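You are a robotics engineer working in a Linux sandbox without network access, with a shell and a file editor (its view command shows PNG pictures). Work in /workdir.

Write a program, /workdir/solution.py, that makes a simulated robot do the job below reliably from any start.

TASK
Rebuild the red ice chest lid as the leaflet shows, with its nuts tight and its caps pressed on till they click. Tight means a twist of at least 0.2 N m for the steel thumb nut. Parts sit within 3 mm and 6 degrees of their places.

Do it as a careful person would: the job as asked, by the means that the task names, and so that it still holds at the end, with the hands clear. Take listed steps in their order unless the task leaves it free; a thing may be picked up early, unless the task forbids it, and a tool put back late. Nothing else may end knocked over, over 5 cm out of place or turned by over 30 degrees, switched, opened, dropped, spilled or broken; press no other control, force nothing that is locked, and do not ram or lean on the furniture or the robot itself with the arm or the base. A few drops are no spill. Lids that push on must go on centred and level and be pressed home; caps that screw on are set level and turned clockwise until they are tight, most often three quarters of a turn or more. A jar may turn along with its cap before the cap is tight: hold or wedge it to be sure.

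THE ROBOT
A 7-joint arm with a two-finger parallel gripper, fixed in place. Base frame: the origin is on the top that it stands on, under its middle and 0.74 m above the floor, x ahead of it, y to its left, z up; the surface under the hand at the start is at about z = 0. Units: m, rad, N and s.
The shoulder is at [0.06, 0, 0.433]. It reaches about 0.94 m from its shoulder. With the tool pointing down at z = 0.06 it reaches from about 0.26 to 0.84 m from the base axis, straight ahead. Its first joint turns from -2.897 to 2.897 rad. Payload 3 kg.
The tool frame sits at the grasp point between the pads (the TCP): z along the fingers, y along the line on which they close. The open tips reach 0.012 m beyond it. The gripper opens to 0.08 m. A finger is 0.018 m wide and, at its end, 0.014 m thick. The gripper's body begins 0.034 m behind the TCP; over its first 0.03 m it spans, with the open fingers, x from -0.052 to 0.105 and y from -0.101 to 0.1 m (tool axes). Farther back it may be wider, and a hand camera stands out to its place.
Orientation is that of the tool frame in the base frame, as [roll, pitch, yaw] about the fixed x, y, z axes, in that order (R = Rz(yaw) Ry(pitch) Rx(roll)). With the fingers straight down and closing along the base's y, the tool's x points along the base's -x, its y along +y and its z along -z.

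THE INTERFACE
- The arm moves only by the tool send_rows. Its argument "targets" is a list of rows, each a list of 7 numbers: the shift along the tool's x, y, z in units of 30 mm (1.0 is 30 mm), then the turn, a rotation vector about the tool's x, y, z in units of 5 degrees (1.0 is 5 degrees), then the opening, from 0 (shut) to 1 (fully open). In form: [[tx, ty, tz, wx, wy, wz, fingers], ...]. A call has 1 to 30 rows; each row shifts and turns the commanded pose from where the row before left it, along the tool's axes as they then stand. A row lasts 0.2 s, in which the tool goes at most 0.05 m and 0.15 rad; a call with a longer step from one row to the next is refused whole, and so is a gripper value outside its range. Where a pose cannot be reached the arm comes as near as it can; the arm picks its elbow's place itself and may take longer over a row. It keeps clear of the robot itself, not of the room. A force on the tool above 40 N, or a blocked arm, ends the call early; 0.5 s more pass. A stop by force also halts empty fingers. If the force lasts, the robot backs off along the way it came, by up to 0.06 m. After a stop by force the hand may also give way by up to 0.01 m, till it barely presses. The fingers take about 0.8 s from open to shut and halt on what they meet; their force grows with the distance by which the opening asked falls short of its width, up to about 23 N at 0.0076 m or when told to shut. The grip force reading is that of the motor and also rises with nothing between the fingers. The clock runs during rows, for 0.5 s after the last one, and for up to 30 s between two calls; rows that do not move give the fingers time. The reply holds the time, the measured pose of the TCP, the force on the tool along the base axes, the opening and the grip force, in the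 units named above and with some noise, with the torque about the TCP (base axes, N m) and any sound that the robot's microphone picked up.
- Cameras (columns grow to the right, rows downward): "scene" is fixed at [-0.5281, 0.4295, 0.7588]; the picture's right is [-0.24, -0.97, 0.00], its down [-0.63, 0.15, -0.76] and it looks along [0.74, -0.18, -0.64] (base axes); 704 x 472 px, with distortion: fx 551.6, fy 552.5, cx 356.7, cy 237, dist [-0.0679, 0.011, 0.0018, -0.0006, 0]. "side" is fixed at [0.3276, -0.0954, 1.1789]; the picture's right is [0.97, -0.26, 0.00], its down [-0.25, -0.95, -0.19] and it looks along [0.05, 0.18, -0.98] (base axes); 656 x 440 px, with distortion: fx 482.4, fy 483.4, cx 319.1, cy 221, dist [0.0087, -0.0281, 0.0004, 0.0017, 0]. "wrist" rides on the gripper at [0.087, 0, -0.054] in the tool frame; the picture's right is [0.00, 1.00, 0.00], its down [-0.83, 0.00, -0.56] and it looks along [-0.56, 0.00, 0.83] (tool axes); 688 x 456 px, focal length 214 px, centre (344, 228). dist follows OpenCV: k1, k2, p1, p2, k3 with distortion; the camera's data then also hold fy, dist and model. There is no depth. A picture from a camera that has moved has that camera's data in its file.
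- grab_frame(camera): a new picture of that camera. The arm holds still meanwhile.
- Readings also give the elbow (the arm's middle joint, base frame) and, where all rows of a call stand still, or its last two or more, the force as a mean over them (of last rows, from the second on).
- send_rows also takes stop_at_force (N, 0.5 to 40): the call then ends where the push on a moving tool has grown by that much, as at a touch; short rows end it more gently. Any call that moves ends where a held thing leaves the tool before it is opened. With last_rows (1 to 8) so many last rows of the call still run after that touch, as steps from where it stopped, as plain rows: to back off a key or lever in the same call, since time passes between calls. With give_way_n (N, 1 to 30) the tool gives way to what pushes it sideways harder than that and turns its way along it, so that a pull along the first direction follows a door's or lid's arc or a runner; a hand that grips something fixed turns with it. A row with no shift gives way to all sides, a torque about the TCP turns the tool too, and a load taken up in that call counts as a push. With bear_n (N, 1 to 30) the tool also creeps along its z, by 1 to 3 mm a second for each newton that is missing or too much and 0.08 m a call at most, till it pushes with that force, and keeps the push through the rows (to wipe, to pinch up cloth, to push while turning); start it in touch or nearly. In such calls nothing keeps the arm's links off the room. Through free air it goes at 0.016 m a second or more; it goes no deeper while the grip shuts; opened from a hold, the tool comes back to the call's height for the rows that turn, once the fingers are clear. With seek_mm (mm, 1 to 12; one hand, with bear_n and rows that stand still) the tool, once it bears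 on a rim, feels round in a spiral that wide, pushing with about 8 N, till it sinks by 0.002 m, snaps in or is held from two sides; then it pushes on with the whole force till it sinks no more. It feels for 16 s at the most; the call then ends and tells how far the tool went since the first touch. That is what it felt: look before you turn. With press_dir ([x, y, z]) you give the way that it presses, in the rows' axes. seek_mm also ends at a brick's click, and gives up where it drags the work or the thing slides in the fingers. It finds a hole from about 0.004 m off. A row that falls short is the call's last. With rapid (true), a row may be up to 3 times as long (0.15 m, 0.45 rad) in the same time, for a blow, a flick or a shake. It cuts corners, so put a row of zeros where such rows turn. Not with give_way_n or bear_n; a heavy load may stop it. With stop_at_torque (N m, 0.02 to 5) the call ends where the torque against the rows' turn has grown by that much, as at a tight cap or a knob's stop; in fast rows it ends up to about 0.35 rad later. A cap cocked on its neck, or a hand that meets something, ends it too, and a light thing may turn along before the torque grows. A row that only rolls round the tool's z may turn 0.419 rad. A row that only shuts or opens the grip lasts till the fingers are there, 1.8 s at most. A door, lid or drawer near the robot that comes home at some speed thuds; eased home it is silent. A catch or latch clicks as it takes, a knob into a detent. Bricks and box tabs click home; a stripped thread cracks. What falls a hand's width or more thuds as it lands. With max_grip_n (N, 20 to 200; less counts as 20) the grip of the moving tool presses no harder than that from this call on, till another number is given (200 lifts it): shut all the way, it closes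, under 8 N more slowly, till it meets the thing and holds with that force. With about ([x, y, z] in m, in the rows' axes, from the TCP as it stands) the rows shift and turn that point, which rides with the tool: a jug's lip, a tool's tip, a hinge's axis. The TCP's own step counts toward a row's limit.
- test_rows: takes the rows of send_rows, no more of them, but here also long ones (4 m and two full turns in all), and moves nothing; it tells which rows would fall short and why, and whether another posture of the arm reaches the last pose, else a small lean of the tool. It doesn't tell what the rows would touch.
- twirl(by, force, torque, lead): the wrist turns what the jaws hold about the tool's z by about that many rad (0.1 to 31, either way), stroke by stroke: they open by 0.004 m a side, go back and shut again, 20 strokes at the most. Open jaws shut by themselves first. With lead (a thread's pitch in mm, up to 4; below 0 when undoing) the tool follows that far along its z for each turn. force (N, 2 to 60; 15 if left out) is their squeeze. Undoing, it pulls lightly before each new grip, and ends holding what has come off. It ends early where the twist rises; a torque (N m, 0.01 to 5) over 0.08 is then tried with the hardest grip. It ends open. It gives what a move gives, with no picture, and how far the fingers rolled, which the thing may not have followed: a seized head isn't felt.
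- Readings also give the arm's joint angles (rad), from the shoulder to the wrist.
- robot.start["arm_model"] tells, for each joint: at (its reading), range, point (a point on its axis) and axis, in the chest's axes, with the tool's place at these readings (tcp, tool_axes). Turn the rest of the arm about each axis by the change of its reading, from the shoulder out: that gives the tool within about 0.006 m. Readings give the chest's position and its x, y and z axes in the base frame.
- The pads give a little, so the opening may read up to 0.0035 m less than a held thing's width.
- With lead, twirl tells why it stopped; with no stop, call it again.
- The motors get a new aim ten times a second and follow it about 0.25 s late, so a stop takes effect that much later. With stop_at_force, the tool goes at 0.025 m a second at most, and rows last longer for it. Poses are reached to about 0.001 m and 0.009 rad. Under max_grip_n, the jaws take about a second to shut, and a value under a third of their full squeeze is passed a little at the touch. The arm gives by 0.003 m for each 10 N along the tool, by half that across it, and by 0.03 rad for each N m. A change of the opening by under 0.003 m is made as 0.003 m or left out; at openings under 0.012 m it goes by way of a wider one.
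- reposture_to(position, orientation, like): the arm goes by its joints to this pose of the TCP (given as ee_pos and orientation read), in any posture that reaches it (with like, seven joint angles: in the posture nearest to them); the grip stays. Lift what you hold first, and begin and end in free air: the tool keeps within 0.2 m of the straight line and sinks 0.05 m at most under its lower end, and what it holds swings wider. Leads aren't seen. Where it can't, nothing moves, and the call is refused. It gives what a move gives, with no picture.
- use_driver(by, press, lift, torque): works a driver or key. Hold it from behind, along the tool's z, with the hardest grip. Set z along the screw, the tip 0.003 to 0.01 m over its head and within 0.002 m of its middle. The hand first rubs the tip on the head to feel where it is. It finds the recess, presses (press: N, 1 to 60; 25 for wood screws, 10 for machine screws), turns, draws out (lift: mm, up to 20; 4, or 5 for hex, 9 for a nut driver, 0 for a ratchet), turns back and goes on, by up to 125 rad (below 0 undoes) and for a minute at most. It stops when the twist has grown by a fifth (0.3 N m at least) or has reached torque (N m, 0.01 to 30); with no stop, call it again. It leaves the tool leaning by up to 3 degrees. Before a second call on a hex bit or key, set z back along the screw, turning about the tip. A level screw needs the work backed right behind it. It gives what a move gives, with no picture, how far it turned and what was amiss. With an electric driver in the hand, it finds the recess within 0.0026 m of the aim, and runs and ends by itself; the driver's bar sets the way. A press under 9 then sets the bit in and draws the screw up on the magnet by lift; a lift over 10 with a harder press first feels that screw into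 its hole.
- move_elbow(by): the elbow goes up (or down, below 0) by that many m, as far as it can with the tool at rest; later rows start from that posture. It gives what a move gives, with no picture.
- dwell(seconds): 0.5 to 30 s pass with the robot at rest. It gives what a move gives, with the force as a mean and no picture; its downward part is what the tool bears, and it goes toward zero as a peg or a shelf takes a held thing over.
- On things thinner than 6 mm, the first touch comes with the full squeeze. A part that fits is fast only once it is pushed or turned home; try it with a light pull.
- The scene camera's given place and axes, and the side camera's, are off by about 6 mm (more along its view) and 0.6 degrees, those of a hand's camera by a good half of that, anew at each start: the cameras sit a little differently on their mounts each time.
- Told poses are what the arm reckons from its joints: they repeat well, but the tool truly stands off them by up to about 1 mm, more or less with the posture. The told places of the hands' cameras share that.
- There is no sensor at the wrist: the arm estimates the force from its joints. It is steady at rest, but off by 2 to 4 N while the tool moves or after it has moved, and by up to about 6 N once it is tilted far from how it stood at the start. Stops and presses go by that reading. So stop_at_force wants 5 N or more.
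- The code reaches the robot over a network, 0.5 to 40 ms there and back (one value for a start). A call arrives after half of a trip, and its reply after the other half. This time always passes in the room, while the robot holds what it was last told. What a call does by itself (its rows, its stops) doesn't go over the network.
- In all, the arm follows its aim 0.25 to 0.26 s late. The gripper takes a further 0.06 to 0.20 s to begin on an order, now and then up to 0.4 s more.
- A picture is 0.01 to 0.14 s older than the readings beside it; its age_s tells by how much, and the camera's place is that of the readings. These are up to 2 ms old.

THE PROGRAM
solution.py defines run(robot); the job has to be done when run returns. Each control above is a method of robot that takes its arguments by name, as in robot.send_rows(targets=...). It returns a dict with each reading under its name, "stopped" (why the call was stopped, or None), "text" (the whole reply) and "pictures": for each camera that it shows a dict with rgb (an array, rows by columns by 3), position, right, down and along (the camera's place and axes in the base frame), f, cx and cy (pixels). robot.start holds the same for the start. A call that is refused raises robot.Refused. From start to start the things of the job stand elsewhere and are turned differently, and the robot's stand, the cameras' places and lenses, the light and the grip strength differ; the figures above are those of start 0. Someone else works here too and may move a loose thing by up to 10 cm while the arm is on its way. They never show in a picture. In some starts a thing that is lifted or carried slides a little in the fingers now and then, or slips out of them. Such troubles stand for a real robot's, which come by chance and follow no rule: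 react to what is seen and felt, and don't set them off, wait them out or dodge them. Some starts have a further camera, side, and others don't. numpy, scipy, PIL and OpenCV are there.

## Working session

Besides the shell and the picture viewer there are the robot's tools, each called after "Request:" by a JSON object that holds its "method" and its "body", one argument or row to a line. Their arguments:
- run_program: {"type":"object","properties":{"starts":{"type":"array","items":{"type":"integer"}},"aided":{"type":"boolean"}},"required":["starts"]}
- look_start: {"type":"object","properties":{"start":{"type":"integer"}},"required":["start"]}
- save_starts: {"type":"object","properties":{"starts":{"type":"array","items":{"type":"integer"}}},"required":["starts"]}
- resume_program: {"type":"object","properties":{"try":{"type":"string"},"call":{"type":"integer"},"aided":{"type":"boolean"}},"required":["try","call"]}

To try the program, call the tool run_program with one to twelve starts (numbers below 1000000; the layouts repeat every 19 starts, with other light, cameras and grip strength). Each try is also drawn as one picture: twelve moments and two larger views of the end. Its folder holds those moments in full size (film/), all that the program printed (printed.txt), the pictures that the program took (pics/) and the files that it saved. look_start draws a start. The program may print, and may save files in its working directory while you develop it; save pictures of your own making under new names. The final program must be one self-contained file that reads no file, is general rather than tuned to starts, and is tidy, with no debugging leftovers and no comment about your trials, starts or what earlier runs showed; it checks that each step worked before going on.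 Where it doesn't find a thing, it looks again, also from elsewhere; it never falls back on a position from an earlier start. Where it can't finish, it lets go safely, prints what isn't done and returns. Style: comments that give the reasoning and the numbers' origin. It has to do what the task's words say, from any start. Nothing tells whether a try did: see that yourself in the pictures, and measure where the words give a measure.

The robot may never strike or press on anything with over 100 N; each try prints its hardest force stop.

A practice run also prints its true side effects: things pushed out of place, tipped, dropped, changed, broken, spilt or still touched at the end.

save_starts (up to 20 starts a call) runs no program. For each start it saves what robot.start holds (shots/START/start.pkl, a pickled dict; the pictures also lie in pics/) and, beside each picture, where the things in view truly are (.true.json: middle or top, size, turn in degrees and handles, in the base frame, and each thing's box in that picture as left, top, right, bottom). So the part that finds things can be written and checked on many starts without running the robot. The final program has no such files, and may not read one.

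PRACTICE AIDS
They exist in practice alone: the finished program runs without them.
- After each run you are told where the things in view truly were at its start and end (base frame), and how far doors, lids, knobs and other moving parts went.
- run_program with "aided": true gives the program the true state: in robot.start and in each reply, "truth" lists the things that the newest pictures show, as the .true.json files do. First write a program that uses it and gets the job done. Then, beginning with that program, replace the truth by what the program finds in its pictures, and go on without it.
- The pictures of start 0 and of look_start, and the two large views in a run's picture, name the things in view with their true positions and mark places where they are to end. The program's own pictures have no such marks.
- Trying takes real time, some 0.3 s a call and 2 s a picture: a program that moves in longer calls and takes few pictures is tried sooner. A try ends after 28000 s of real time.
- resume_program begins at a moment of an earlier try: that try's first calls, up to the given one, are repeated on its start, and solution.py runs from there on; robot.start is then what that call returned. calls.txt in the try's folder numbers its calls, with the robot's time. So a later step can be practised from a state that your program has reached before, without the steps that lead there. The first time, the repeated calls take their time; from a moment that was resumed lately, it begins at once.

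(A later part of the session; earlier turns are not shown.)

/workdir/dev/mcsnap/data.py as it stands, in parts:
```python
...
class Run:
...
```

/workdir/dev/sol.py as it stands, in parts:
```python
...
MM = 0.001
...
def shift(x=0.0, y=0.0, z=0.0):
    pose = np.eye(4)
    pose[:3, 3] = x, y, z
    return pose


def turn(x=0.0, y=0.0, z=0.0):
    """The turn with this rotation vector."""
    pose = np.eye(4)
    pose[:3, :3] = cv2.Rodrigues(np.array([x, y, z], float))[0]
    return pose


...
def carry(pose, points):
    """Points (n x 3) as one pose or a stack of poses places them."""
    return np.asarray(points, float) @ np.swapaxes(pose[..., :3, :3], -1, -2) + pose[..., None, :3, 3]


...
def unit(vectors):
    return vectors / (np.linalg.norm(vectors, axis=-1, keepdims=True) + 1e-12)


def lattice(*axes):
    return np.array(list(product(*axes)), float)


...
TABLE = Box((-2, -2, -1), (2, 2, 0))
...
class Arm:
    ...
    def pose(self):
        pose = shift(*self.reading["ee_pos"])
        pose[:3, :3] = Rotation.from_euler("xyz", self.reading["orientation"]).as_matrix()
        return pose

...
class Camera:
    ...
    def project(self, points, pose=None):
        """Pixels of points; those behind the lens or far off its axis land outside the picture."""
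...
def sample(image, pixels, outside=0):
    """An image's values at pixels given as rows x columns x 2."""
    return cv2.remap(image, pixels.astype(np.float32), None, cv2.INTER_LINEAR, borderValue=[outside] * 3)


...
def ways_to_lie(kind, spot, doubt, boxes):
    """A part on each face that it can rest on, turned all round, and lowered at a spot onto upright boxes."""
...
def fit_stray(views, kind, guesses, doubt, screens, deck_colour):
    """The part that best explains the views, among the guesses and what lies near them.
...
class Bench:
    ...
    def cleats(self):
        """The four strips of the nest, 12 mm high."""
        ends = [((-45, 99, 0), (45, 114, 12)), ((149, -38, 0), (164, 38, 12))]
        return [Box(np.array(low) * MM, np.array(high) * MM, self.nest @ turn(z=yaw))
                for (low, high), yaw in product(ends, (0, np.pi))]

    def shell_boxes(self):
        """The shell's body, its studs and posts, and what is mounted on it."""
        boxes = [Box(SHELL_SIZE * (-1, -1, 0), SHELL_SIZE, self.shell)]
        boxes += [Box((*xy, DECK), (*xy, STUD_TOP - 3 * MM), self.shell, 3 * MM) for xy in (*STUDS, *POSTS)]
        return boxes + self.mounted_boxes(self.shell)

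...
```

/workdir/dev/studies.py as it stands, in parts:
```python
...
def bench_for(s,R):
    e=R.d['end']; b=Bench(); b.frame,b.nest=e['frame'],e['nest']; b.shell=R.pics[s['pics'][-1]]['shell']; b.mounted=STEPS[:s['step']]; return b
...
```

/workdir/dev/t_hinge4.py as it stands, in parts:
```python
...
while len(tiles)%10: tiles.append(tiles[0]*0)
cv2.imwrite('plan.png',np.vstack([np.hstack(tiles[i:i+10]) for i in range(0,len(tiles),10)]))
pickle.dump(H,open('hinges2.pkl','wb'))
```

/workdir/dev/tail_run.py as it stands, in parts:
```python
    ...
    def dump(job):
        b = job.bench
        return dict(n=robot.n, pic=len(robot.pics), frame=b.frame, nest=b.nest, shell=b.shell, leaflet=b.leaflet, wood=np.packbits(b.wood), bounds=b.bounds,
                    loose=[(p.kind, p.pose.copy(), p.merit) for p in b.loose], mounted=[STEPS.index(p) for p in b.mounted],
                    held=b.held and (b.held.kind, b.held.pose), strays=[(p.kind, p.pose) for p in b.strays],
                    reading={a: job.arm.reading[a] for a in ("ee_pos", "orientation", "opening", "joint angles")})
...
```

```bash
cd /workdir; grep -n "#\|<<" runs/029_start141/log.txt | cut -c1-220 | sed -n 1,90p
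```

```text
4:# change [0.18 0.   0.03] 0.0
11:# spot [ 0.36 -0.19  0.01] 0.82
18:# studied hinge [ 365.33 -190.56    6.83] 0.83 tilt 4.669379907794397
23:# follow 0.89 252 [-0.11 -0.12] -0.0693084143119219
24:# ===== long foam cpu 45
25:# ===== short foam cpu 45
26:# ===== short foam cpu 45
27:# ===== long foam cpu 45
28:# ===== hinge cpu 45
29:# pick hinge at [302. 195.   0.] cost 1.1 price 0.0 lean 0  
34:# inspect [('hinge', np.float64(0.91), np.int64(182)), ('hinge', np.float64(0.44), np.int64(91)), ('latch', np.float64(0.44), np.int64(81)), ('latch', np.float64(0.64), np.int64(122))] [0.98 1.11 0.  ]
35:# pick hinge at [301.9  196.48   0.  ] cost 1.1 price 0.7 lean 0  
39:# inspect [('hinge', np.float64(0.93), np.int64(189))] [-0.1   0.34  0.  ]
43:# last look 0.78 141 [ 0.35 -0.65  0.  ]
52:# shell 1.0 61 [-1.12  0.02 -0.01 -0.23]
54:39 t349 send_rows [0.0, 0.0, 22.5, -0.0, 0.0, -0.0, 0.0, 8] 6 -> [0.4046, 0.087, 0.04] F [-1.2, -0.5, -0.3] T [-0.06, -0.28, 0.11] op 0.049 37.3 <<stopped in row 8: the force on the tool changed by as much as was aske
55:# down [-0.15  0.09  0.1 ]
56:# down [-0.15  0.09  0.1 ]
57:# down [-0.15  0.09  0.1 ]
58:# down [-0.15  0.09  0.1 ]
64:45 t357 send_rows [0.0, 0.0, 18.8, -0.0, 0.0, -0.0, 12.0, 10] 8 -> [0.3989, 0.0804, 0.0461] F [-0.9, 0.7, 1.0] T [0.04, -0.28, 0.16] op 0.012 0.0 <<stopped in row 10: the force on the tool changed by as much as was as
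65:# pressed [ 0.75 -0.04  0.1 ]
74:# follow 0.93 244 [0.23 0.41] -0.008506596568933673
75:# verify hinge 0.78 289 [-0.71  1.5 ] -0.2595948266986321
76:# ===== hinge cpu 50
77:# pick hinge at [  75.79 -137.75    0.  ] cost 1.9 price 1.5 lean 0  
81:# inspect [('hinge', np.float64(0.8), np.int64(160))] [-1.58 -0.25  0.  ]
85:# last look 0.43 86 [-0.48 -0.89  0.  ]
92:# shell 0.98 47 [-0.84  0.5  -0.48  4.12]
94:67 t386 send_rows [0.0, 0.0, 22.5, -0.0, 0.0, -0.0, 0.0, 8] 6 -> [0.5368, -0.0475, 0.0398] F [-1.2, 0.1, 2.1] T [0.15, -0.13, -0.01] op 0.0432 37.1 <<stopped in row 8: the force on the tool changed by as much as was a
95:# down [-0.19 -0.36  0.2 ]
96:# down [-0.19 -0.36  0.2 ]
97:# down [-0.19 -0.36  0.2 ]
98:# down [-0.19 -0.36  0.2 ]
104:73 t393 send_rows [0.0, 0.0, 18.8, -0.0, 0.0, 0.0, 12.0, 10] 8 -> [0.5177, -0.0406, 0.0497] F [-0.6, 0.4, 0.9] T [0.05, -0.12, 0.14] op 0.0122 0.1 <<stopped in row 9: the force on the tool changed by as much as was a
105:# pressed [-0.11 -0.06  3.7 ]
106:74 t394 send_rows [0.0, 0.0, 7.8, -0.0, 0.0, 0.0, 12.0, 4] 11.2 -> [0.5178, -0.0403, 0.0496] F [-0.2, 0.8, 0.7] T [0.01, -0.15, 0.09] op 0.0122 0.0 <<stopped in row 4: the force on the tool changed by as much as was 
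107:# pressed [-0.01  0.24  3.6 ]
111:##  the hinge stands 4 mm off its seat; trying again
118:# change [ 0.36 -0.18  0.05] 0.59
125:# studied hinge [ 371.96 -167.77   25.7 ] 0.0 tilt 86.5693749015034
126:# change [ 0.53 -0.04  0.03] 0.32
133:# studied hinge [524.58 -32.83  29.64] 0.74 tilt 175.73269108454943
134:# pick hinge at [83.9  78.36 35.03] cost 16.4 price 2.3 lean 27 rough awry
138:# inspect [('hinge', np.float64(0.71), np.int64(149))] [-1.43 -1.57  0.  ]
159:# spot [ 0.81 -0.44  0.01] 0.27
168:# studied hinge [ 821.19 -444.16   27.63] 0.03 tilt 88.46767605186628
169:# spot [ 0.86 -0.07  0.01] 0.25
177:# studied hinge [845.39 -77.82  25.54] 0.01 tilt 81.34999154951879
178:# spot [ 0.87 -0.05  0.01] 0.23
186:# studied hinge [866.04 -59.31   2.05] 0.0 tilt 180.0
194:# change [ 0.36 -0.18  0.05] 0.6
201:# studied hinge [ 357.76 -167.28   23.46] 0.0 tilt 91.25252316468499
202:# change [ 0.41 -0.19  0.03] 0.15
209:# studied hinge [ 417.49 -179.89   24.31] 0.25 tilt 88.24990569108434
210:# change [0.19 0.   0.05] 0.1
220:# studied hinge [176.07   7.06   2.05] 0.0 tilt 180.0
245:# spot [ 0.54 -0.72  0.01] 0.29
254:# studied hinge [ 534.05 -730.48    2.05] 0.21 tilt 180.0
255:# spot [ 0.64 -0.26  0.01] 0.21
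263:# studied hinge [ 648.23 -251.53   18.  ] 0.05 tilt 33.811132230992406
264:# spot [ 0.46 -0.64  0.01] 0.19
270:# inspect [('latch', np.float64(0.85), np.int64(308)), ('hinge', np.float64(0.39), np.int64(147)), ('hinge', np.float64(0.49), np.int64(199)), ('latch', np.float64(0.59), np.int64(242))] [0.99 0.1  0.  ]
294:# listed [('liner', [0.234, 0.198], 0.87), ('latch', [0.697, -0.133], 1.0), ('nut', [0.576, -0.274], 0.82), ('nut', [0.751, -0.267], 0.78), ('nut', [0.818, -0.061], 0.73), ('cap', [0.568, -0.186], 0.71), ('cap', [0.7
296:# inspect [('cap', 0.0, 0), ('nut', 0.0, 0)] [0. 0. 0.]
302:# inspect [('latch', np.float64(0.8), np.int64(283)), ('hinge', np.float64(0.36), np.int64(132)), ('hinge', np.float64(0.51), np.int64(187)), ('latch', np.float64(0.59), np.int64(210))] [-0.63 -0.1   0.  ]
308:# change [ 0.36 -0.18  0.05] 0.59
315:# studied hinge [ 366.35 -168.87   25.09] 0.0 tilt 90.0
316:# change [ 0.41 -0.2   0.03] 0.13
323:# studied hinge [ 422.86 -186.67   23.7 ] 0.13 tilt 82.49845300001114
324:# change [0.21 0.03 0.05] 0.1
333:# studied hinge [224.19  20.92  17.25] 0.0 tilt 29.99999999999999
340:# spot [ 0.15 -0.13  0.01] 0.18
341:# spot [ 0.81 -0.03  0.01] 0.16
342:# spot [ 0.34 -0.21  0.01] 0.15
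365:# spot [ 0.54 -0.72  0.01] 0.25
375:# studied hinge [ 554.02 -724.63   20.56] 0.26 tilt 91.7903720859615
376:# spot [ 0.48 -0.66  0.01] 0.2
377:# spot [ 0.21 -0.38  0.01] 0.18
378:##  no hinge was found; trying again
386:# inspect [('latch', np.float64(0.85), np.int64(336)), ('hinge', np.float64(0.42), np.int64(161)), ('hinge', np.float64(0.52), np.int64(210)), ('latch', np.float64(0.49), np.int64(189))] [ 0.14 -1.04  0.  ]
414:# listed [('liner', [0.235, 0.199], 0.85), ('latch', [0.696, -0.134], 1.0), ('nut', [0.577, -0.273], 0.79), ('nut', [0.754, -0.267], 0.79), ('nut', [0.819, -0.06], 0.77), ('cap', [0.772, -0.041], 0.75), ('cap', [0.61
422:# inspect [('latch', np.float64(0.84), np.int64(277)), ('hinge', np.float64(0.4), np.int64(136)), ('hinge', np.float64(0.5), np.int64(183)), ('latch', np.float64(0.56), np.int64(197))] [0.91 1.04 0.  ]
428:# change [ 0.36 -0.18  0.05] 0.64
435:# studied hinge [ 374.22 -167.59   22.47] 0.0 tilt 90.28914614331352
436:# change [ 0.41 -0.19  0.03] 0.24
443:# studied hinge [ 421.97 -178.2    19.56] 0.37 tilt 85.9526523818987
444:# change [0.19 0.   0.05] 0.17
454:# studied hinge [189.17   0.54   2.05] 0.0 tilt 180.0
461:# spot [ 0.56 -0.23  0.01] 0.23
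```

```bash
cd /workdir; pkill -f t_dry.py; grep "FAIL\|DONE" dev/mc/a.txt | tr '\n' ';'; echo; sed -n '1,22p;134,168p;246,263p' runs/029_start141/log.txt | cut -c1-200; ls runs/029_start141 | head
```

```text
[  67s] DONE 0 270;[ 123s] DONE 2 271;[ 204s] DONE 4 287;[ 275s] DONE 6 367;[ 319s]   FAIL 8 nut (0.256, 0.325, -16) now (0.256, 0.325, -16) no nut can be reached;[ 345s] DONE 8 289;[ 440s] DONE 10 280;[ 500s] DONE 12 293;[ 523s]   FAIL 14 hinge (0.379, 0.269, -63) now (0.379, 0.269, -63) no hinge can be reached;[ 554s] DONE 14 267;[ 597s]   FAIL 16 liner (-0.306, 0.017, 104) now (-0.306, 0.017, 104) no liner can be reached;[ 620s] DONE 16 285;[ 696s] DONE 18 275;[ 765s] DONE 0 278;[ 822s] DONE 2 269;[ 903s] DONE 4 274;[ 973s] DONE 6 363;[1025s] DONE 8 274;[1117s] DONE 10 285;[1188s] DONE 12 292;[1244s] DONE 14 272;[1306s] DONE 16 279;[1370s] DONE 18 272;
1 t262 send_rows [0.0, -0.0, -30.0, 0.0, 0.0, -0.0, 0.0, 2] -> [0.3537, -0.149, 0.0994] F [0.3, 0.6, -0.7] T [-0.11, -0.12, -0.26] op 0.0 29.1 
2 t264 send_rows [0.0, 0.0, 0.0, 0.0, 0.0, 0.0, 80.0, 1] -> [0.3538, -0.1491, 0.0994] F [0.43, 0.64, -0.6] T [-0.08, -0.09, -0.23] op 0.0799 0.0 
3 t264 send_rows [0.0, 0.0, 0.0, 0.0, 0.0, 0.0, 80.0, 1] -> [0.3538, -0.1491, 0.0993] F [0.45, 0.66, -0.61] T [-0.08, -0.09, -0.25] op 0.0799 0.1 
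# change [0.18 0.   0.03] 0.0
4 t267 reposture_to [0.344, -0.168, 0.138] -> [0.3434, -0.1678, 0.1385] F [-1.0, -0.4, -1.2] T [0.17, -0.14, -0.07] op 0.0799 0.1 q [-0.51, 0.2, -0.01, 2.9, 0.09, 0.04, -1.64] 
5 grab_frame pic 0
6 t271 reposture_to [0.356, -0.293, 0.093] -> [0.3561, -0.2935, 0.0927] F [0.2, -1.1, -0.2] T [0.01, -0.21, 0.01] op 0.0799 0.1 q [-1.18, 0.64, 0.24, 2.2, 0.31, 0.93, 0.37] 
7 grab_frame pic 1
8 t276 reposture_to [0.373, -0.161, 0.138] -> [0.3731, -0.1618, 0.1378] F [-1.1, 0.3, -1.2] T [-0.04, -0.35, -0.02] op 0.0799 0.0 q [-0.49, 0.23, 0.01, 2.83, -0.02, 0.07, -3.09] 
9 grab_frame pic 2
# spot [ 0.36 -0.19  0.01] 0.82
10 t280 reposture_to [0.364, -0.126, 0.088] -> [0.3649, -0.1258, 0.0887] F [-1.2, 0.6, 0.1] T [-0.03, -0.34, -0.06] op 0.0799 0.0 q [-0.39, 0.43, 0.04, 2.83, 0.13, -0.12, -2.06] 
11 grab_frame pic 3
12 t282 reposture_to [0.429, -0.189, 0.088] -> [0.4286, -0.1891, 0.0881] F [-0.2, 1.1, 0.1] T [-0.35, -0.22, 0.0] op 0.0799 0.0 q [-0.48, 0.49, 0.0, 2.59, 0.01, 0.06, -0.48] 
13 grab_frame pic 4
14 t285 reposture_to [0.366, -0.253, 0.088] -> [0.366, -0.2535, 0.0882] F [0.3, -0.2, 0.6] T [-0.06, 0.07, -0.08] op 0.0799 0.1 q [-0.68, 0.47, 0.0, 2.65, 0.04, 0.02, 0.85] 
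15 grab_frame pic 5
# studied hinge [ 365.33 -190.56    6.83] 0.83 tilt 4.669379907794397
16 t318 reposture_to [0.389, -0.042, 0.155] -> [0.3894, -0.0415, 0.1558] F [-1.1, -0.3, 0.3] T [-0.01, -0.37, -0.21] op 0.0799 0.0 q [-0.14, 0.13, 0.02, 2.91, 0.02, 0.1, -0.67] 
17 grab_frame pic 6
18 t321 reposture_to [0.333, -0.159, 0.119] -> [0.3335, -0.1581, 0.1194] F [-0.5, -0.7, -0.6] T [-0.24, -0.36, -0.05] op 0.0799 0.1 q [-0.65, 0.34, -0.09, 2.69, 1.24, 0.76, 0.17] 
19 grab_frame pic 7
# pick hinge at [83.9  78.36 35.03] cost 16.4 price 2.3 lean 27 rough awry
96 t483 send_rows [0.0, 0.0, 0.0, 0.0, 0.0, 0.0, 64.0, 1] -> [0.5256, 0.0279, 0.1073] F [-1.32, 0.02, 0.74] T [0.24, -0.42, 0.05] op 0.0641 0.0 
97 t486 reposture_to [0.55, -0.004, 0.11] -> [0.5499, -0.0047, 0.1109] F [-0.4, 1.6, 0.1] T [-0.29, 0.05, -0.08] op 0.0641 0.1 q [-0.17, 0.62, 0.23, 2.1, -0.61, 0.89, -3.36] 
98 grab_frame pic 25
# inspect [('hinge', np.float64(0.71), np.int64(149))] [-1.43 -1.57  0.  ]
99 t487 send_rows [-1.9, 0.0, 41.0, -0.1, 0.0, -0.2, 64.0, 2] -> [0.5358, -0.0193, 0.0743] F [0.3, 0.4, -0.8] T [-0.08, 0.15, 0.04] op 0.0641 0.0 
100 t489 send_rows [0.0, -0.0, 35.0, -0.0, -0.0, -0.0, 64.0, 2] 6 -> [0.5252, -0.0314, 0.0439] F [0.2, 1.3, -0.5] T [-0.11, 0.15, 0.07] op 0.0641 0.0 
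101 t490 send_rows [0.0, 0.0, 0.0, 0.0, 0.0, 0.0, 0.0, 1] 200 -> [0.5253, -0.0314, 0.044] F [0.34, 1.15, -0.35] T [-0.11, 0.16, 0.04] op 0.049 37.8 
102 t492 send_rows [-6.8, 0.5, -13.4, -0.0, -0.0, -0.0, 0.0, 4] 9 -> [0.5256, -0.0316, 0.0592] F [0.9, 0.2, -1.0] T [-0.03, 0.0, -0.23] op 0.049 38.2 
103 t493 send_rows [-22.7, 1.7, -44.5, -0.0, -0.0, -0.0, 0.0, 3] -> [0.5248, -0.0314, 0.1083] F [-1.8, 0.1, -1.6] T [-0.06, -0.14, 0.02] op 0.049 37.3 
104 t497 send_rows [98.2, 100.9, 29.9, -9.3, -7.9, 88.5, 0.0, 14] -> [0.6276, -0.141, 0.0832] F [-0.4, 2.4, -1.5] T [-0.35, 0.02, 0.13] op 0.049 38.1 
105 t501 send_rows [87.6, -42.5, 40.3, -12.0, 8.8, 89.5, 0.0, 16] -> [0.6649, -0.2394, 0.0781] F [1.6, 1.6, 0.1] T [-0.18, 0.19, 0.22] op 0.049 37.3 
106 t502 reposture_to [0.665, -0.24, 0.078] -> [0.6645, -0.2408, 0.0785] F [-1.1, 0.9, -0.4] T [-0.1, 0.1, 0.09] op 0.049 38.3 q [-0.16, 1.28, -0.01, 1.01, -0.72, 1.56, -0.66] 
107 t503 send_rows [-28.7, 0.0, 20.0, 0.0, 0.0, 0.0, 0.0, 2] -> [0.6647, -0.2397, 0.0433] F [0.2, 1.2, -0.6] T [-0.1, 0.09, 0.06] op 0.049 37.6 
108 t505 send_rows [-13.1, 0.0, 9.1, 0.0, 0.0, 0.0, 0.0, 6] 6 -> [0.6645, -0.2398, 0.0266] F [0.4, 1.0, 0.0] T [0.06, 0.12, 0.19] op 0.049 37.5 
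109 t506 send_rows [1.0, -0.0, -0.7, 0.0, 0.0, 0.0, 0.0, 1] -> [0.6648, -0.2398, 0.0283] F [0.0, 0.8, -0.5] T [-0.03, 0.08, 0.18] op 0.049 37.5 
110 t507 send_rows [0.0, 0.0, 0.0, 0.0, 0.0, 0.0, 56.0, 1] -> [0.6649, -0.2398, 0.0284] F [-0.05, 0.8, -0.53] T [-0.03, 0.09, 0.15] op 0.0559 0.0 
111 t508 send_rows [41.1, -0.0, -28.5, 0.0, 0.0, 0.0, 56.0, 3] -> [0.6644, -0.24, 0.0777] F [0.2, 1.5, -1.1] T [-0.21, 0.04, 0.14] op 0.0559 0.1 
112 t509 send_rows [0.0, 0.0, 0.0, 0.0, 0.0, 0.0, 80.0, 1] -> [0.6647, -0.2401, 0.0782] F [0.08, 1.58, -1.01] T [-0.26, 0.06, 0.12] op 0.0799 0.1 
113 t511 reposture_to [0.687, -0.244, 0.137] -> [0.6869, -0.2436, 0.1366] F [-0.4, 0.0, -0.7] T [-0.02, 0.03, 0.03] op 0.0799 0.0 q [-0.3, 0.98, -0.06, 1.29, -0.07, 1.21, -0.3] 
114 grab_frame pic 26
115 t514 reposture_to [0.66, -0.224, 0.138] -> [0.6605, -0.2236, 0.1378] F [0.4, 0.0, 0.2] T [0.05, -0.05, -0.11] op 0.0799 0.1 q [-0.36, 0.72, 0.0, 1.83, -0.0, 0.59, 1.22] 
116 grab_frame pic 27
117 t519 reposture_to [0.659, -0.247, 0.103] -> [0.659, -0.2469, 0.1033] F [-1.1, -0.7, -1.1] T [0.21, -0.18, -0.03] op 0.0799 0.0 q [-0.42, 0.81, 0.03, 1.77, -0.04, 0.57, -1.93] 
118 grab_frame pic 28
# spot [ 0.81 -0.44  0.01] 0.27
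119 t523 reposture_to [0.736, -0.395, 0.061] -> [0.7359, -0.3944, 0.0612] F [-0.3, 1.0, -1.3] T [-0.23, -0.14, -0.2] op 0.0799 0.0 q [-0.53, 1.19, 0.0, 1.27, 0.0, 0.33, -3.15] 
120 grab_frame pic 29
121 t529 reposture_to [0.742, -0.351, 0.121] -> [0.7417, -0.3502, 0.1207] F [-0.9, 0.0, -0.8] T [-0.02, -0.21, -0.02] op 0.0799 0.0 q [-0.44, 1.0, -0.04, 1.48, 0.03, 0.31, 0.04] 
122 t531 reposture_to [0.782, -0.42, 0.101] -> [0.7813, -0.4201, 0.1008] F [-1.2, 1.2, -0.7] T [0.03, -0.19, -0.17] op 0.0799 0.1 q [-0.52, 1.31, -0.02, 0.92, 0.03, 0.56, -0.02] 
123 grab_frame pic 30
124 t536 reposture_to [0.728, -0.293, 0.081] -> [0.7277, -0.2928, 0.0815] F [-1.4, 0.6, -0.9] T [0.16, -0.24, -0.08] op 0.0799 0.1 q [-0.23, 1.02, -0.2, 1.56, -0.19, 0.32, -2.24] 
125 t537 reposture_to [0.768, -0.362, 0.061] -> [0.7673, -0.3622, 0.0611] F [-1.7, 0.1, -0.5] T [0.1, -0.12, 0.07] op 0.0799 0.0 q [-0.35, 1.26, -0.16, 1.12, -0.13, 0.49, -2.37] 
126 grab_frame pic 31
# studied hinge [ 821.19 -444.16   27.63] 0.03 tilt 88.46767605186628
193 t824 reposture_to [0.495, -0.644, 0.061] -> [0.4944, -0.6439, 0.0615] F [-0.5, 0.6, -1.3] T [0.12, -0.1, -0.17] op 0.0799 0.0 q [-0.98, 1.17, 0.0, 1.31, -0.07, 0.32, -3.02] 
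194 grab_frame pic 57
195 t830 reposture_to [0.482, -0.619, 0.121] -> [0.4814, -0.619, 0.1211] F [-0.6, 0.6, -1.0] T [0.05, -0.18, -0.2] op 0.0799 0.1 q [-0.93, 0.95, -0.05, 1.57, 0.01, 0.27, 0.09] 
196 t832 reposture_to [0.522, -0.689, 0.101] -> [0.5213, -0.6883, 0.1009] F [-1.8, 1.0, 0.0] T [-0.07, -0.12, -0.04] op 0.0799 0.0 q [-0.95, 1.28, -0.04, 0.98, 0.02, 0.54, 0.08] 
197 grab_frame pic 58
198 t835 reposture_to [0.404, -0.651, 0.121] -> [0.4041, -0.6509, 0.1208] F [-1.1, 1.4, -0.5] T [0.13, -0.51, -0.21] op 0.0799 0.2 q [-1.32, 0.98, 0.24, 1.47, 0.22, 0.59, 1.77] 
199 t837 reposture_to [0.444, -0.72, 0.101] -> [0.4436, -0.7199, 0.1002] F [-1.1, -1.2, -0.5] T [-0.02, -0.27, 0.01] op 0.0799 0.1 q [-1.22, 1.4, 0.19, 0.71, 0.18, 0.92, 1.84] 
200 grab_frame pic 59
# studied hinge [ 534.05 -730.48    2.05] 0.21 tilt 180.0
# spot [ 0.64 -0.26  0.01] 0.21
201 t869 reposture_to [0.403, -0.65, 0.119] -> [0.4033, -0.6505, 0.119] F [-1.3, -0.2, -0.8] T [0.09, -0.35, -0.18] op 0.0799 0.0 q [-1.29, 0.98, 0.2, 1.46, 0.3, 0.6, 1.72] 
202 t871 reposture_to [0.607, -0.316, 0.088] -> [0.6073, -0.3164, 0.0885] F [-0.4, 0.2, 0.7] T [-0.1, -0.22, -0.18] op 0.0799 0.1 q [-0.5, 0.81, -0.02, 1.83, 0.03, 0.5, 1.55] 
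203 grab_frame pic 60
204 t874 reposture_to [0.694, -0.292, 0.088] -> [0.6941, -0.2912, 0.0883] F [-0.7, -0.1, -0.5] T [-0.1, -0.29, -0.25] op 0.0799 0.1 q [-0.43, 0.96, -0.0, 1.5, 0.0, 0.67, 0.09] 
205 grab_frame pic 61
206 t877 reposture_to [0.67, -0.205, 0.088] -> [0.6706, -0.2054, 0.0884] F [0.4, 1.1, -0.5] T [-0.01, -0.22, 0.03] op 0.0799 0.1 q [-0.34, 0.84, 0.01, 1.77, -0.02, 0.53, -1.36] 
207 grab_frame pic 62
# studied hinge [ 648.23 -251.53   18.  ] 0.05 tilt 33.811132230992406
calls.txt
film
film.png
log.txt
pics
printed.txt
solution.py
state.pkl
```

```bash
cd /workdir/dev; python3 - <<'EOF'
from studies import *
R=Run('029_start141'); print(len(R.files),len(R.pics))
# the resumed try also holds the pictures of the repeated calls
print(R.files[0],R.files[-1])
EOF
ls ../runs/029_start141/pics | head -5; ls ../runs/029_start141/pics | wc -l
```

```text
261 261
/workdir/runs/029_start141/pics/209_wrist.png /workdir/runs/029_start141/pics/961_wrist.png
203_wrist.json
203_wrist.png
209_wrist.json
209_wrist.png
211_wrist.json
524
```

```bash
cd /workdir/dev; cat > t_h7.py <<'EOF'
from studies import *
R=Run('029_start141'); ims=[]
def crop(k,p,half=0.04):
    v=R.view(k); p=np.array(p); c=v.project(p[None])[0]; h=half*v.focal[0]/np.linalg.norm(v.eye-p); s=160/h
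    im=cv2.warpAffine(v.rgb,np.array([[s,0,160-s*c[0]],[0,s,160-s*c[1]]]),(320,320),flags=cv2.INTER_CUBIC)
    im=(255*(1.8*im/255).clip(0,1)**0.8).astype(np.uint8)[...,::-1].copy(); cv2.putText(im,str(k),(5,20),0,0.6,(0,255,255),2); return im
ims=[crop(k,(0.365,-0.191,0.004)) for k in (3,4,5)]+[crop(k,(0.5246,-0.033,0.03)) for k in (22,23,24)]+[crop(k,(0.655,-0.247,0.022)) for k in (26,27,28,60,61,62)]
cv2.imwrite('plan.png',np.vstack([np.hstack(ims[i:i+3]) for i in range(0,len(ims),3)]))
s=dict(pics=[3,4,5],step=4); b=bench_for(s,R); views=[R.view(k) for k in (3,4,5)]; boxes=b.shell_boxes()
g=list(ways_to_lie('hinge',np.array([0.364,-0.19,0.006]),0.01,[TABLE]+b.cleats()+boxes)); print(len(g))
p=fit_stray(views,'hinge',g,0.01,boxes,R.deck); print(p.merit,p.pose.round(3),p.middle)
up, down = sorted((p.pose, p.pose @ shift(z=8 * MM) @ turn(y=np.pi)), key=lambda pose: -pose[2, 2])
strip = carry(up, lattice((-21, -18, -15, 15, 18, 21), range(12, 30), (9.5,)) * MM)
for view in views:
    t=sample(view.tones, view.project(strip).reshape(6, -1, 2))[..., 1].mean(0); print(round(unit(view.eye - strip[0]) @ up[:3, 1],2),((t-t[0])*100).round())
pickle.dump(p.pose,open('h7.pkl','wb'))
EOF
OMP_NUM_THREADS=1 python3 t_h7.py
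```

```text
165
0.8245701 [[ 0.6   0.8   0.06  0.36]
 [ 0.8  -0.59 -0.05 -0.18]
 [-0.01  0.08 -1.    0.01]
 [ 0.    0.    0.    1.  ]] [ 0.37 -0.19  0.  ]
0.12 [  0.   2.   1.   3.   6.   9.   9.  -1.  15.  14. -11.   5.  25.  15. -14. -34. -46. -61.]
-0.06 [  0.  -2.   0.   0.  -2.  -0.  -2.  -4.  -9.   2.   3.  -9.   9.   8. -21. -47. -59. -66.]
-0.02 [  0.  -2.  -3.  -2.  -1.   1.   0.  -2. -12.   3.   5. -15.   4.   5. -21. -48. -66. -77.]
```

View /workdir/dev/plan.png

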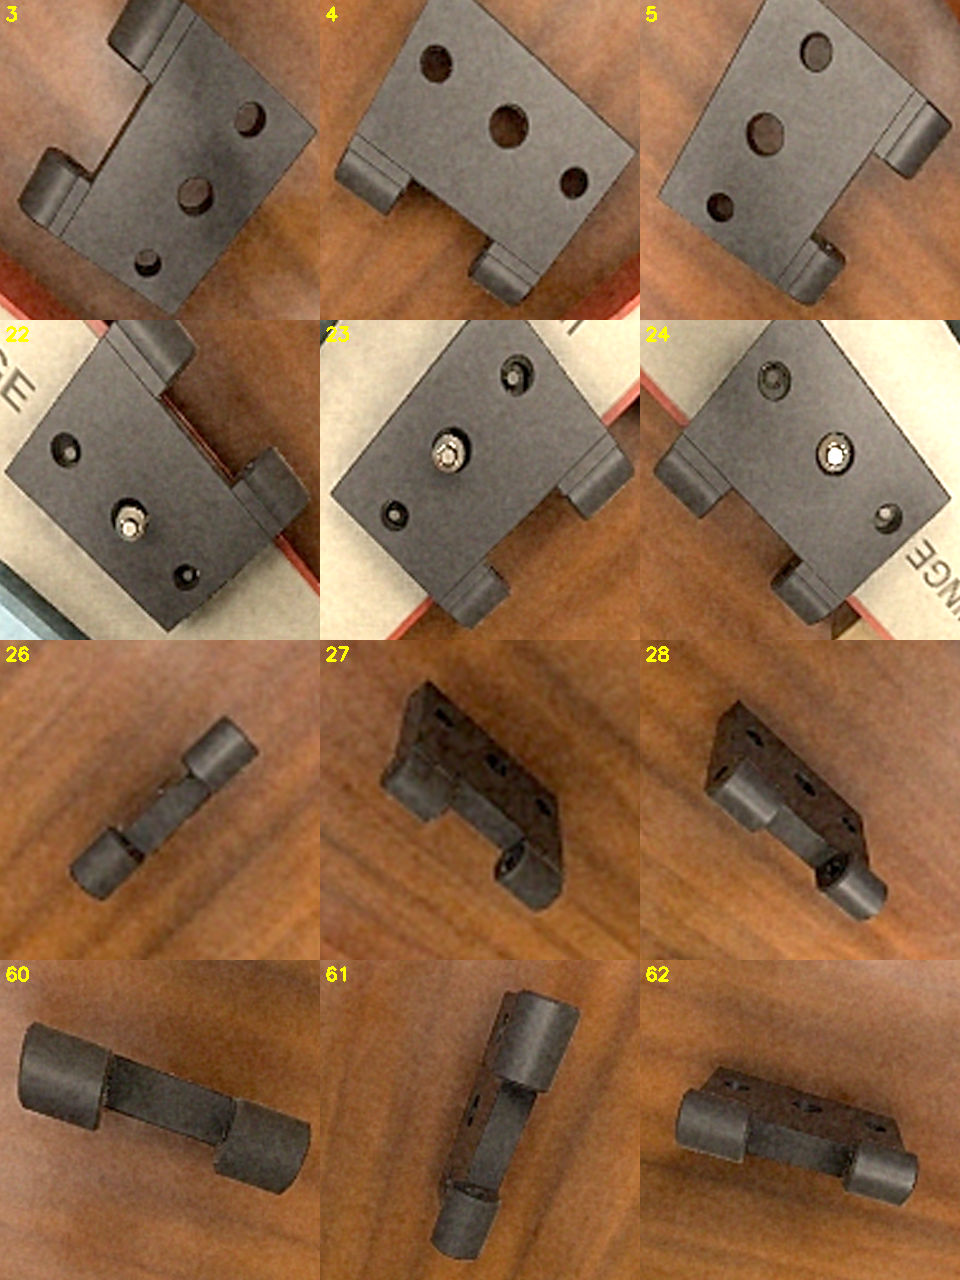

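```bash
cd /workdir/dev; wc -l src/*; cat src/45_finding.py
```

```text
    40 src/00_head.py
   110 src/10_geometry.py
   409 src/20_robot.py
   243 src/30_shapes.py
   276 src/40_vision.py
   230 src/45_finding.py
   539 src/50_bench.py
   536 src/60_hands.py
   496 src/70_job.py
    37 src/80_run.py
  2916 total
def part_edges(kind, screens=()):
    """For EdgeFit: the edges of a part that show in a view."""
    def edges(view, pose):
        rows = SHAPES[kind].edges(carry(inverse(pose), [view.eye])[0])
        return rows[view.shows(carry(pose, rows[:, 0]), [*STAND, *screens])]
    return edges


def swing_of(part, doubt):
    """The turn that moves a part's rim by `doubt`, 12 degrees at most; none for an upright drum."""
    return min(12 * DEG, doubt / part.shape.radius) if PERIOD[part.kind] or abs(part.pose[2, 2]) < 0.999 else 0


def fit_part(views, part, doubt, screens=(), rise=0.0, lean=0.0):
    """Fit a part that may have slid by `doubt`, and may lie higher or lower and lean otherwise."""
    return EdgeFit(views, part_edges(part.kind, screens), part.pose,
                   (doubt, doubt, rise, lean, lean, swing_of(part, doubt)), pivot=shift(*part.middle))


def ways_to_lie(kind, spot, doubt, boxes):
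    """A part on each face that it can rest on, turned all round, and lowered at a spot onto upright boxes."""
    shape = SHAPES[kind]
    leans = {"nut": [(0, 0), (35, 0), (66, 0), (90, 0), (135, 0), (180, 0)],   # at 66 degrees it rests on both rims
             "cap": [(0, 0), (90, 0), (180, 0)], "liner": [(0, 0)],
             "long foam": [(0, 0), (25, 0), (0, 40), (0, 90), (90, 0)],
             "hinge": [(0, 0), (174, 0), (189, 0), (90, 0), (-90, 0), (0, 90), (0, -90), (30, 0), (-30, 0), (0, 30), (0, -30)]}
    for lean in leans.get(kind, leans["long foam" if "foam" in kind else "hinge"]):
        pose = turn(*np.array(lean) * DEG) @ shift(*-shape.middle)
        step = 2 * swing_of(Part(kind, pose), doubt) or 2 * np.pi
        for yaw in np.arange(0, (PERIOD[kind] if lean == (0, 0) else 0) or 2 * np.pi, step):
            part = Part(kind, level(*spot[:2], yaw) @ pose, 1.0)
            # Only what is under its inner half surely bears it.
            under = carry(part.pose, shape.middle + (shape.spheres[:, :3] - shape.middle) / 2)
            tops = [box.corners()[:, 2].max() for box in boxes if (np.abs(box.local(under)[:, :2]) < box.half[:2]).all(1).any()]
            yield part.within(shift(z=max(tops) - carry(part.pose, shape.corners)[:, 2].min()))


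def ways_to_sit(seat):
    """An oblong part in its seat, and with each of its sides caught on a rim or stud, 17 mm higher."""
    width, length, _ = np.arctan(17 * MM / np.ptp(seat.shape.corners, axis=0))
    for lean in (turn(), turn(x=length), turn(x=-length), turn(y=width), turn(y=-width)):
        yield Part(seat.kind, seat.pose @ shift(z=-carry(lean, seat.shape.corners)[:, 2].min()) @ lean, 1.0)


def likeness(view, kind, deck_colour):
    """How far (0 to 1) each pixel has the colour of a kind of part, rather than that of the table."""
    red, green, blue = deck_colour
    if "foam" in kind:   # log(blue / red) lies 0.6 above the deck's on foam, and below it on wood
        return np.clip((view.blueness - np.log(blue / red) - 0.1) / 0.2, 0, 1).astype(np.float32)
    # On wood log(red / green) lies about 0.6 above the deck's. Gloss and knots are paler, but unlike
    # the parts they keep over a third of the wood's surplus of red.
    pale = (np.log(red / green) + 0.28 - view.redness) / 0.16
    surplus = np.exp(view.tones[..., 0]) - np.exp(view.tones[..., 1]) * red / green
    wood = np.median(np.append(surplus[(pale < 0) & (view.clear > 0)], 30))
    return np.clip(np.minimum(pale, (0.38 - surplus / wood) / 0.24), 0, 1).astype(np.float32)


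def colour_of_top(views, part, deck_colour):
    """How far the middle of a flat part's top has the part's colour, in the view that shows it best."""
    ring = carry(part.pose, np.c_[circle(6 * MM, sides=8), np.full(8, LEVELS[part.kind][-1])])
    return max(sample(likeness(view, part.kind, deck_colour), view.project(ring)[None]).mean() for view in views)


def knurling(views, pose):
    """Whether a nut's rim is striped (1) or smooth (-1) where it faces the cameras; 0 if it faces none.

    The knurl varies the brightness by 7 to 20 percent, a camera's grain by 1 to 3.
    """
    angles, depths = np.arange(0, 360, 2) * DEG, []
    outward = np.c_[np.cos(angles), np.sin(angles), 0 * angles]
    band = carry(pose, np.array([12 * outward + (0, 0, z) for z in range(11, 16)]) * MM)
    for view in views:
        facing = (outward @ pose[:3, :3].T * unit(view.eye - band[2])).sum(1) > 0.6
        tones = np.log(sample(view.rgb, view.project(band))[..., 1].mean(0) + 5)
        if facing.sum() > 15:
            depths.append(np.median(np.abs(tones - gaussian_filter1d(tones, 3, mode="wrap"))[facing]))
    return np.clip(np.mean(depths) / 0.045 - 1, -1, 1) if depths else 0


def fit_stray(views, kind, guesses, doubt, screens, deck_colour):
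    """The part that best explains the views, among the guesses and what lies near them.

    Its merit is the clarity of its edges, less where few show or the colour is wrong. The faces
    of a nut on its side mirror the wood and lose their edges, but its knurl makes up for that.
    """
    images = [likeness(view, kind, deck_colour) for view in views]
    shape = SHAPES[kind]
    inner = shape.middle + 0.6 * (shape.spheres[:, :3] - shape.middle)

    def better(part, *spread):
        fit = fit_part(views, part, spread[0], screens, *spread[1:])
        points = carry(fit.pose, inner)
        colour = np.concatenate([sample(image, view.project(points)[None])[0][view.shows(points, [*STAND, *screens])]
                                 for view, image in zip(views, images)] + [[0]]).mean()
        bonus, enough = (0.15 * knurling(views, fit.pose), 0.5) if kind == "nut" else (0, 0.85)
        return Part(kind, fit.pose, (fit.clarity + bonus) * min(1, fit.count / 50) * min(1, colour / enough))

    parts = [better(guess, doubt, 4 * MM * guess.awry) for guess in guesses]
    lean = min(20 * DEG, 0.015 / shape.radius)
    for keep, scale in ((8, 1), (4, 0.7), (2, 0.4)):
        parts = sorted(parts, key=lambda part: -part.merit)[:keep]
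        parts = [max(part, better(part, 4 * MM * scale, 5 * MM * scale, lean * scale), key=lambda part: part.merit)
                 for part in parts]
    return max(parts, key=lambda part: part.merit)


def by_its_bore(views, part):
    """The pose of a part; a cap is turned end for end if its bore shows on the wrong one.

    The bore has a fifth of the brightness of the rim round it, and the domed top is even.
    """
    flipped, vote = part.pose @ shift(z=part.shape.height) @ turn(x=np.pi), 0.0
    face = np.vstack([(0, 0, 0), np.c_[circle(6 * MM, sides=8), np.zeros(8)]])
    for view, (end, sign) in product(views, ((part.pose, 1), (flipped, -1))):
        facing, points = end[:3, 2] @ unit(end[:3, 3] - view.eye), carry(end, face)
        if part.kind == "cap" and facing > 0.3 and view.shows(points, STAND).all():
            grey = sample(view.rgb, view.project(points)[None])[0].mean(1) + 1
            vote += sign * facing * (0.6 - min(1, grey[0] / np.median(grey[1:])))
    return flipped if vote < 0 else part.pose


def by_its_face(views, part):
    """The pose of a part; a hinge or latch, whose outline is the same either way up, may be turned over.

    A latch lies face down if its hook then stands on the table. On top of a hinge, the groove along
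    the knuckles changes the brightness by over a third; its underside runs on evenly to them.
    """
    if part.kind not in ("hinge", "latch") or abs(part.pose[2, 2]) < 0.9:
        return part.pose
    up, down = sorted((part.pose, part.pose @ shift(z=8 * MM) @ turn(y=np.pi)), key=lambda pose: -pose[2, 2])
    if part.kind == "latch":
        return down if abs(carry(down, part.shape.solids[-1].corners)[:, 2].min()) < 3 * MM else up
    strip = carry(up, lattice((-21, -18, -15, 15, 18, 21), range(17, 23), (9.5,)) * MM)
    depths = [np.ptp(sample(view.tones, view.project(strip).reshape(6, 6, 2))[..., 1].mean(0)) for view in views
              if view.shows(strip, STAND).all() and unit(view.eye - strip[0]) @ up[:3, 1] < 0.2]
    return part.pose if not depths else up if max(depths) > 0.2 else down


def changes(before, after):
    """How clearly (0 to 1) each pixel has changed, beyond what exposure or a pixel's shift explains."""
    old, near = before.tones + np.median(after.tones - before.tones), np.ones((3, 3), np.uint8)
    excess = np.maximum(after.tones - cv2.dilate(old, near), cv2.erode(old, near) - after.tones).max(-1)
    return np.clip((excess - 0.05) / 0.1, 0, 1).astype(np.float32)


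class Plan:
    """A stretch of table seen from above, merged from several views.

    Each view is thrown onto the levels of a part's top and bottom. What is not wood on both, in
    most views, is a footprint; gloss and knots in the wood move from view to view and drop out.
    """

    CELL = 2 * MM

    def __init__(self, views, frame, low, high, deck_colour, screens, foreign):
        """`screens` may stand between the cameras and the table; no part has its middle in the box `foreign`."""
        self.views, self.frame, self.low, self.deck_colour = views, frame, np.array(low), deck_colour
        x, y = np.meshgrid(*[np.arange(a, b, self.CELL) for a, b in zip(low, high)])
        self.ground = carry(frame, np.stack([x, y, 0 * x], -1))
        self.free, self.ours = np.ones(x.shape, np.uint8), foreign.distance(self.ground) > 0.01
        self.masks, self.weights = [view.table_mask(screens) for view in views], []
        for view in views:   # near and steep views count most
            distance = np.linalg.norm(self.ground - view.eye, axis=-1)
            self.weights.append((view.eye[2] / distance ** 2) ** 2 * (distance < 0.55))

    def exclude(self, box):
        paint(self.free, (carry(inverse(self.frame), box.corners())[:, :2] - self.low) / self.CELL, 0)

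    def merge(self, images, levels):
        """The weighted mean over the views of the least value on the levels; 0.25 where unseen."""
        total, weight = 0.25e-3, 1e-3
        for view, image, mask, share in zip(self.views, images, self.masks, self.weights):
            pixels = [view.project(self.ground + (0, 0, z)) for z in levels]
            share = share * np.min([sample(mask, place) for place in pixels], 0)
            total = total + share * np.min([sample(image, place) for place in pixels], 0)
            weight = weight + share
        return (total / weight).astype(np.float32)

    def footprints(self, kind, levels):
        return self.merge([likeness(view, kind, self.deck_colour) for view in self.views], levels)

    def pattern(self, kind, yaw):
        """A footprint (sum 1) with a 6 mm ring round it (sum -1)."""
        shape = SHAPES[kind]
        half = int(shape.radius / self.CELL) + 6
        fine = np.zeros((4 * (2 * half + 1),) * 2, np.uint8)
        for solid in shape.solids:
            paint(fine, 4 * (carry(turn(z=yaw), solid.corners)[:, :2] / self.CELL + half) + 1.5, 1)
        ring = cv2.dilate(fine, cv2.getStructuringElement(cv2.MORPH_ELLIPSE, (25, 25))) - fine
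        inside, ring = (cv2.resize(image.astype(np.float32), None, fx=0.25, fy=0.25, interpolation=cv2.INTER_AREA)
                        for image in (fine, ring))
        return inside / inside.sum() - ring / ring.sum()

    def match(self, kind, levels):
        """For each cell the best score of the kind's pattern, and its turn."""
        image = self.footprints(kind, levels) * self.free
        yaws = np.arange(0, PERIOD[kind] + 0.01, (3 if kind == "liner" else 7.5) * DEG)
        scores = np.array([cv2.filter2D(image, -1, self.pattern(kind, yaw), borderType=cv2.BORDER_REPLICATE)
                           for yaw in yaws])
        return scores.max(0), yaws[scores.argmax(0)]

    def best(self, kind, scores, yaws):
        scores = scores * self.free * self.ours
        cell = np.unravel_index(scores.argmax(), scores.shape)
        x, y = self.low + np.array(cell[::-1]) * self.CELL
        return Part(kind, self.frame @ level(x, y, yaws[cell]), scores[cell])

    def parts(self):
        """All that looks like a part. Large ones go first, as a small pattern also fits their corners."""
        found = []
        for rivals in RIVALS:
            matches = {kind: self.match(kind, LEVELS[kind]) for kind in rivals}
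            while True:
                part = max((self.best(kind, *matches[kind]) for kind in rivals), key=lambda part: part.merit)
                if part.merit < 0.42:   # real parts score 0.55 to 0.9
                    break
                found.append(part)
                self.exclude(part.box(3 * MM))
        return found

    def likely_spots(self, kind):
        """Where a part of a kind may lie, however turned: its pattern is tried at half its height."""
        matches = self.match(kind, (min(SHAPES[kind].height, 0.022) / 2,))
        for _ in range(3):
            part = self.best(kind, *matches)
            note("spot", part.middle, round(float(part.merit), 2))
            if part.merit > 0.2:
                yield part.middle
            self.exclude(part.box(2 * MM))
```

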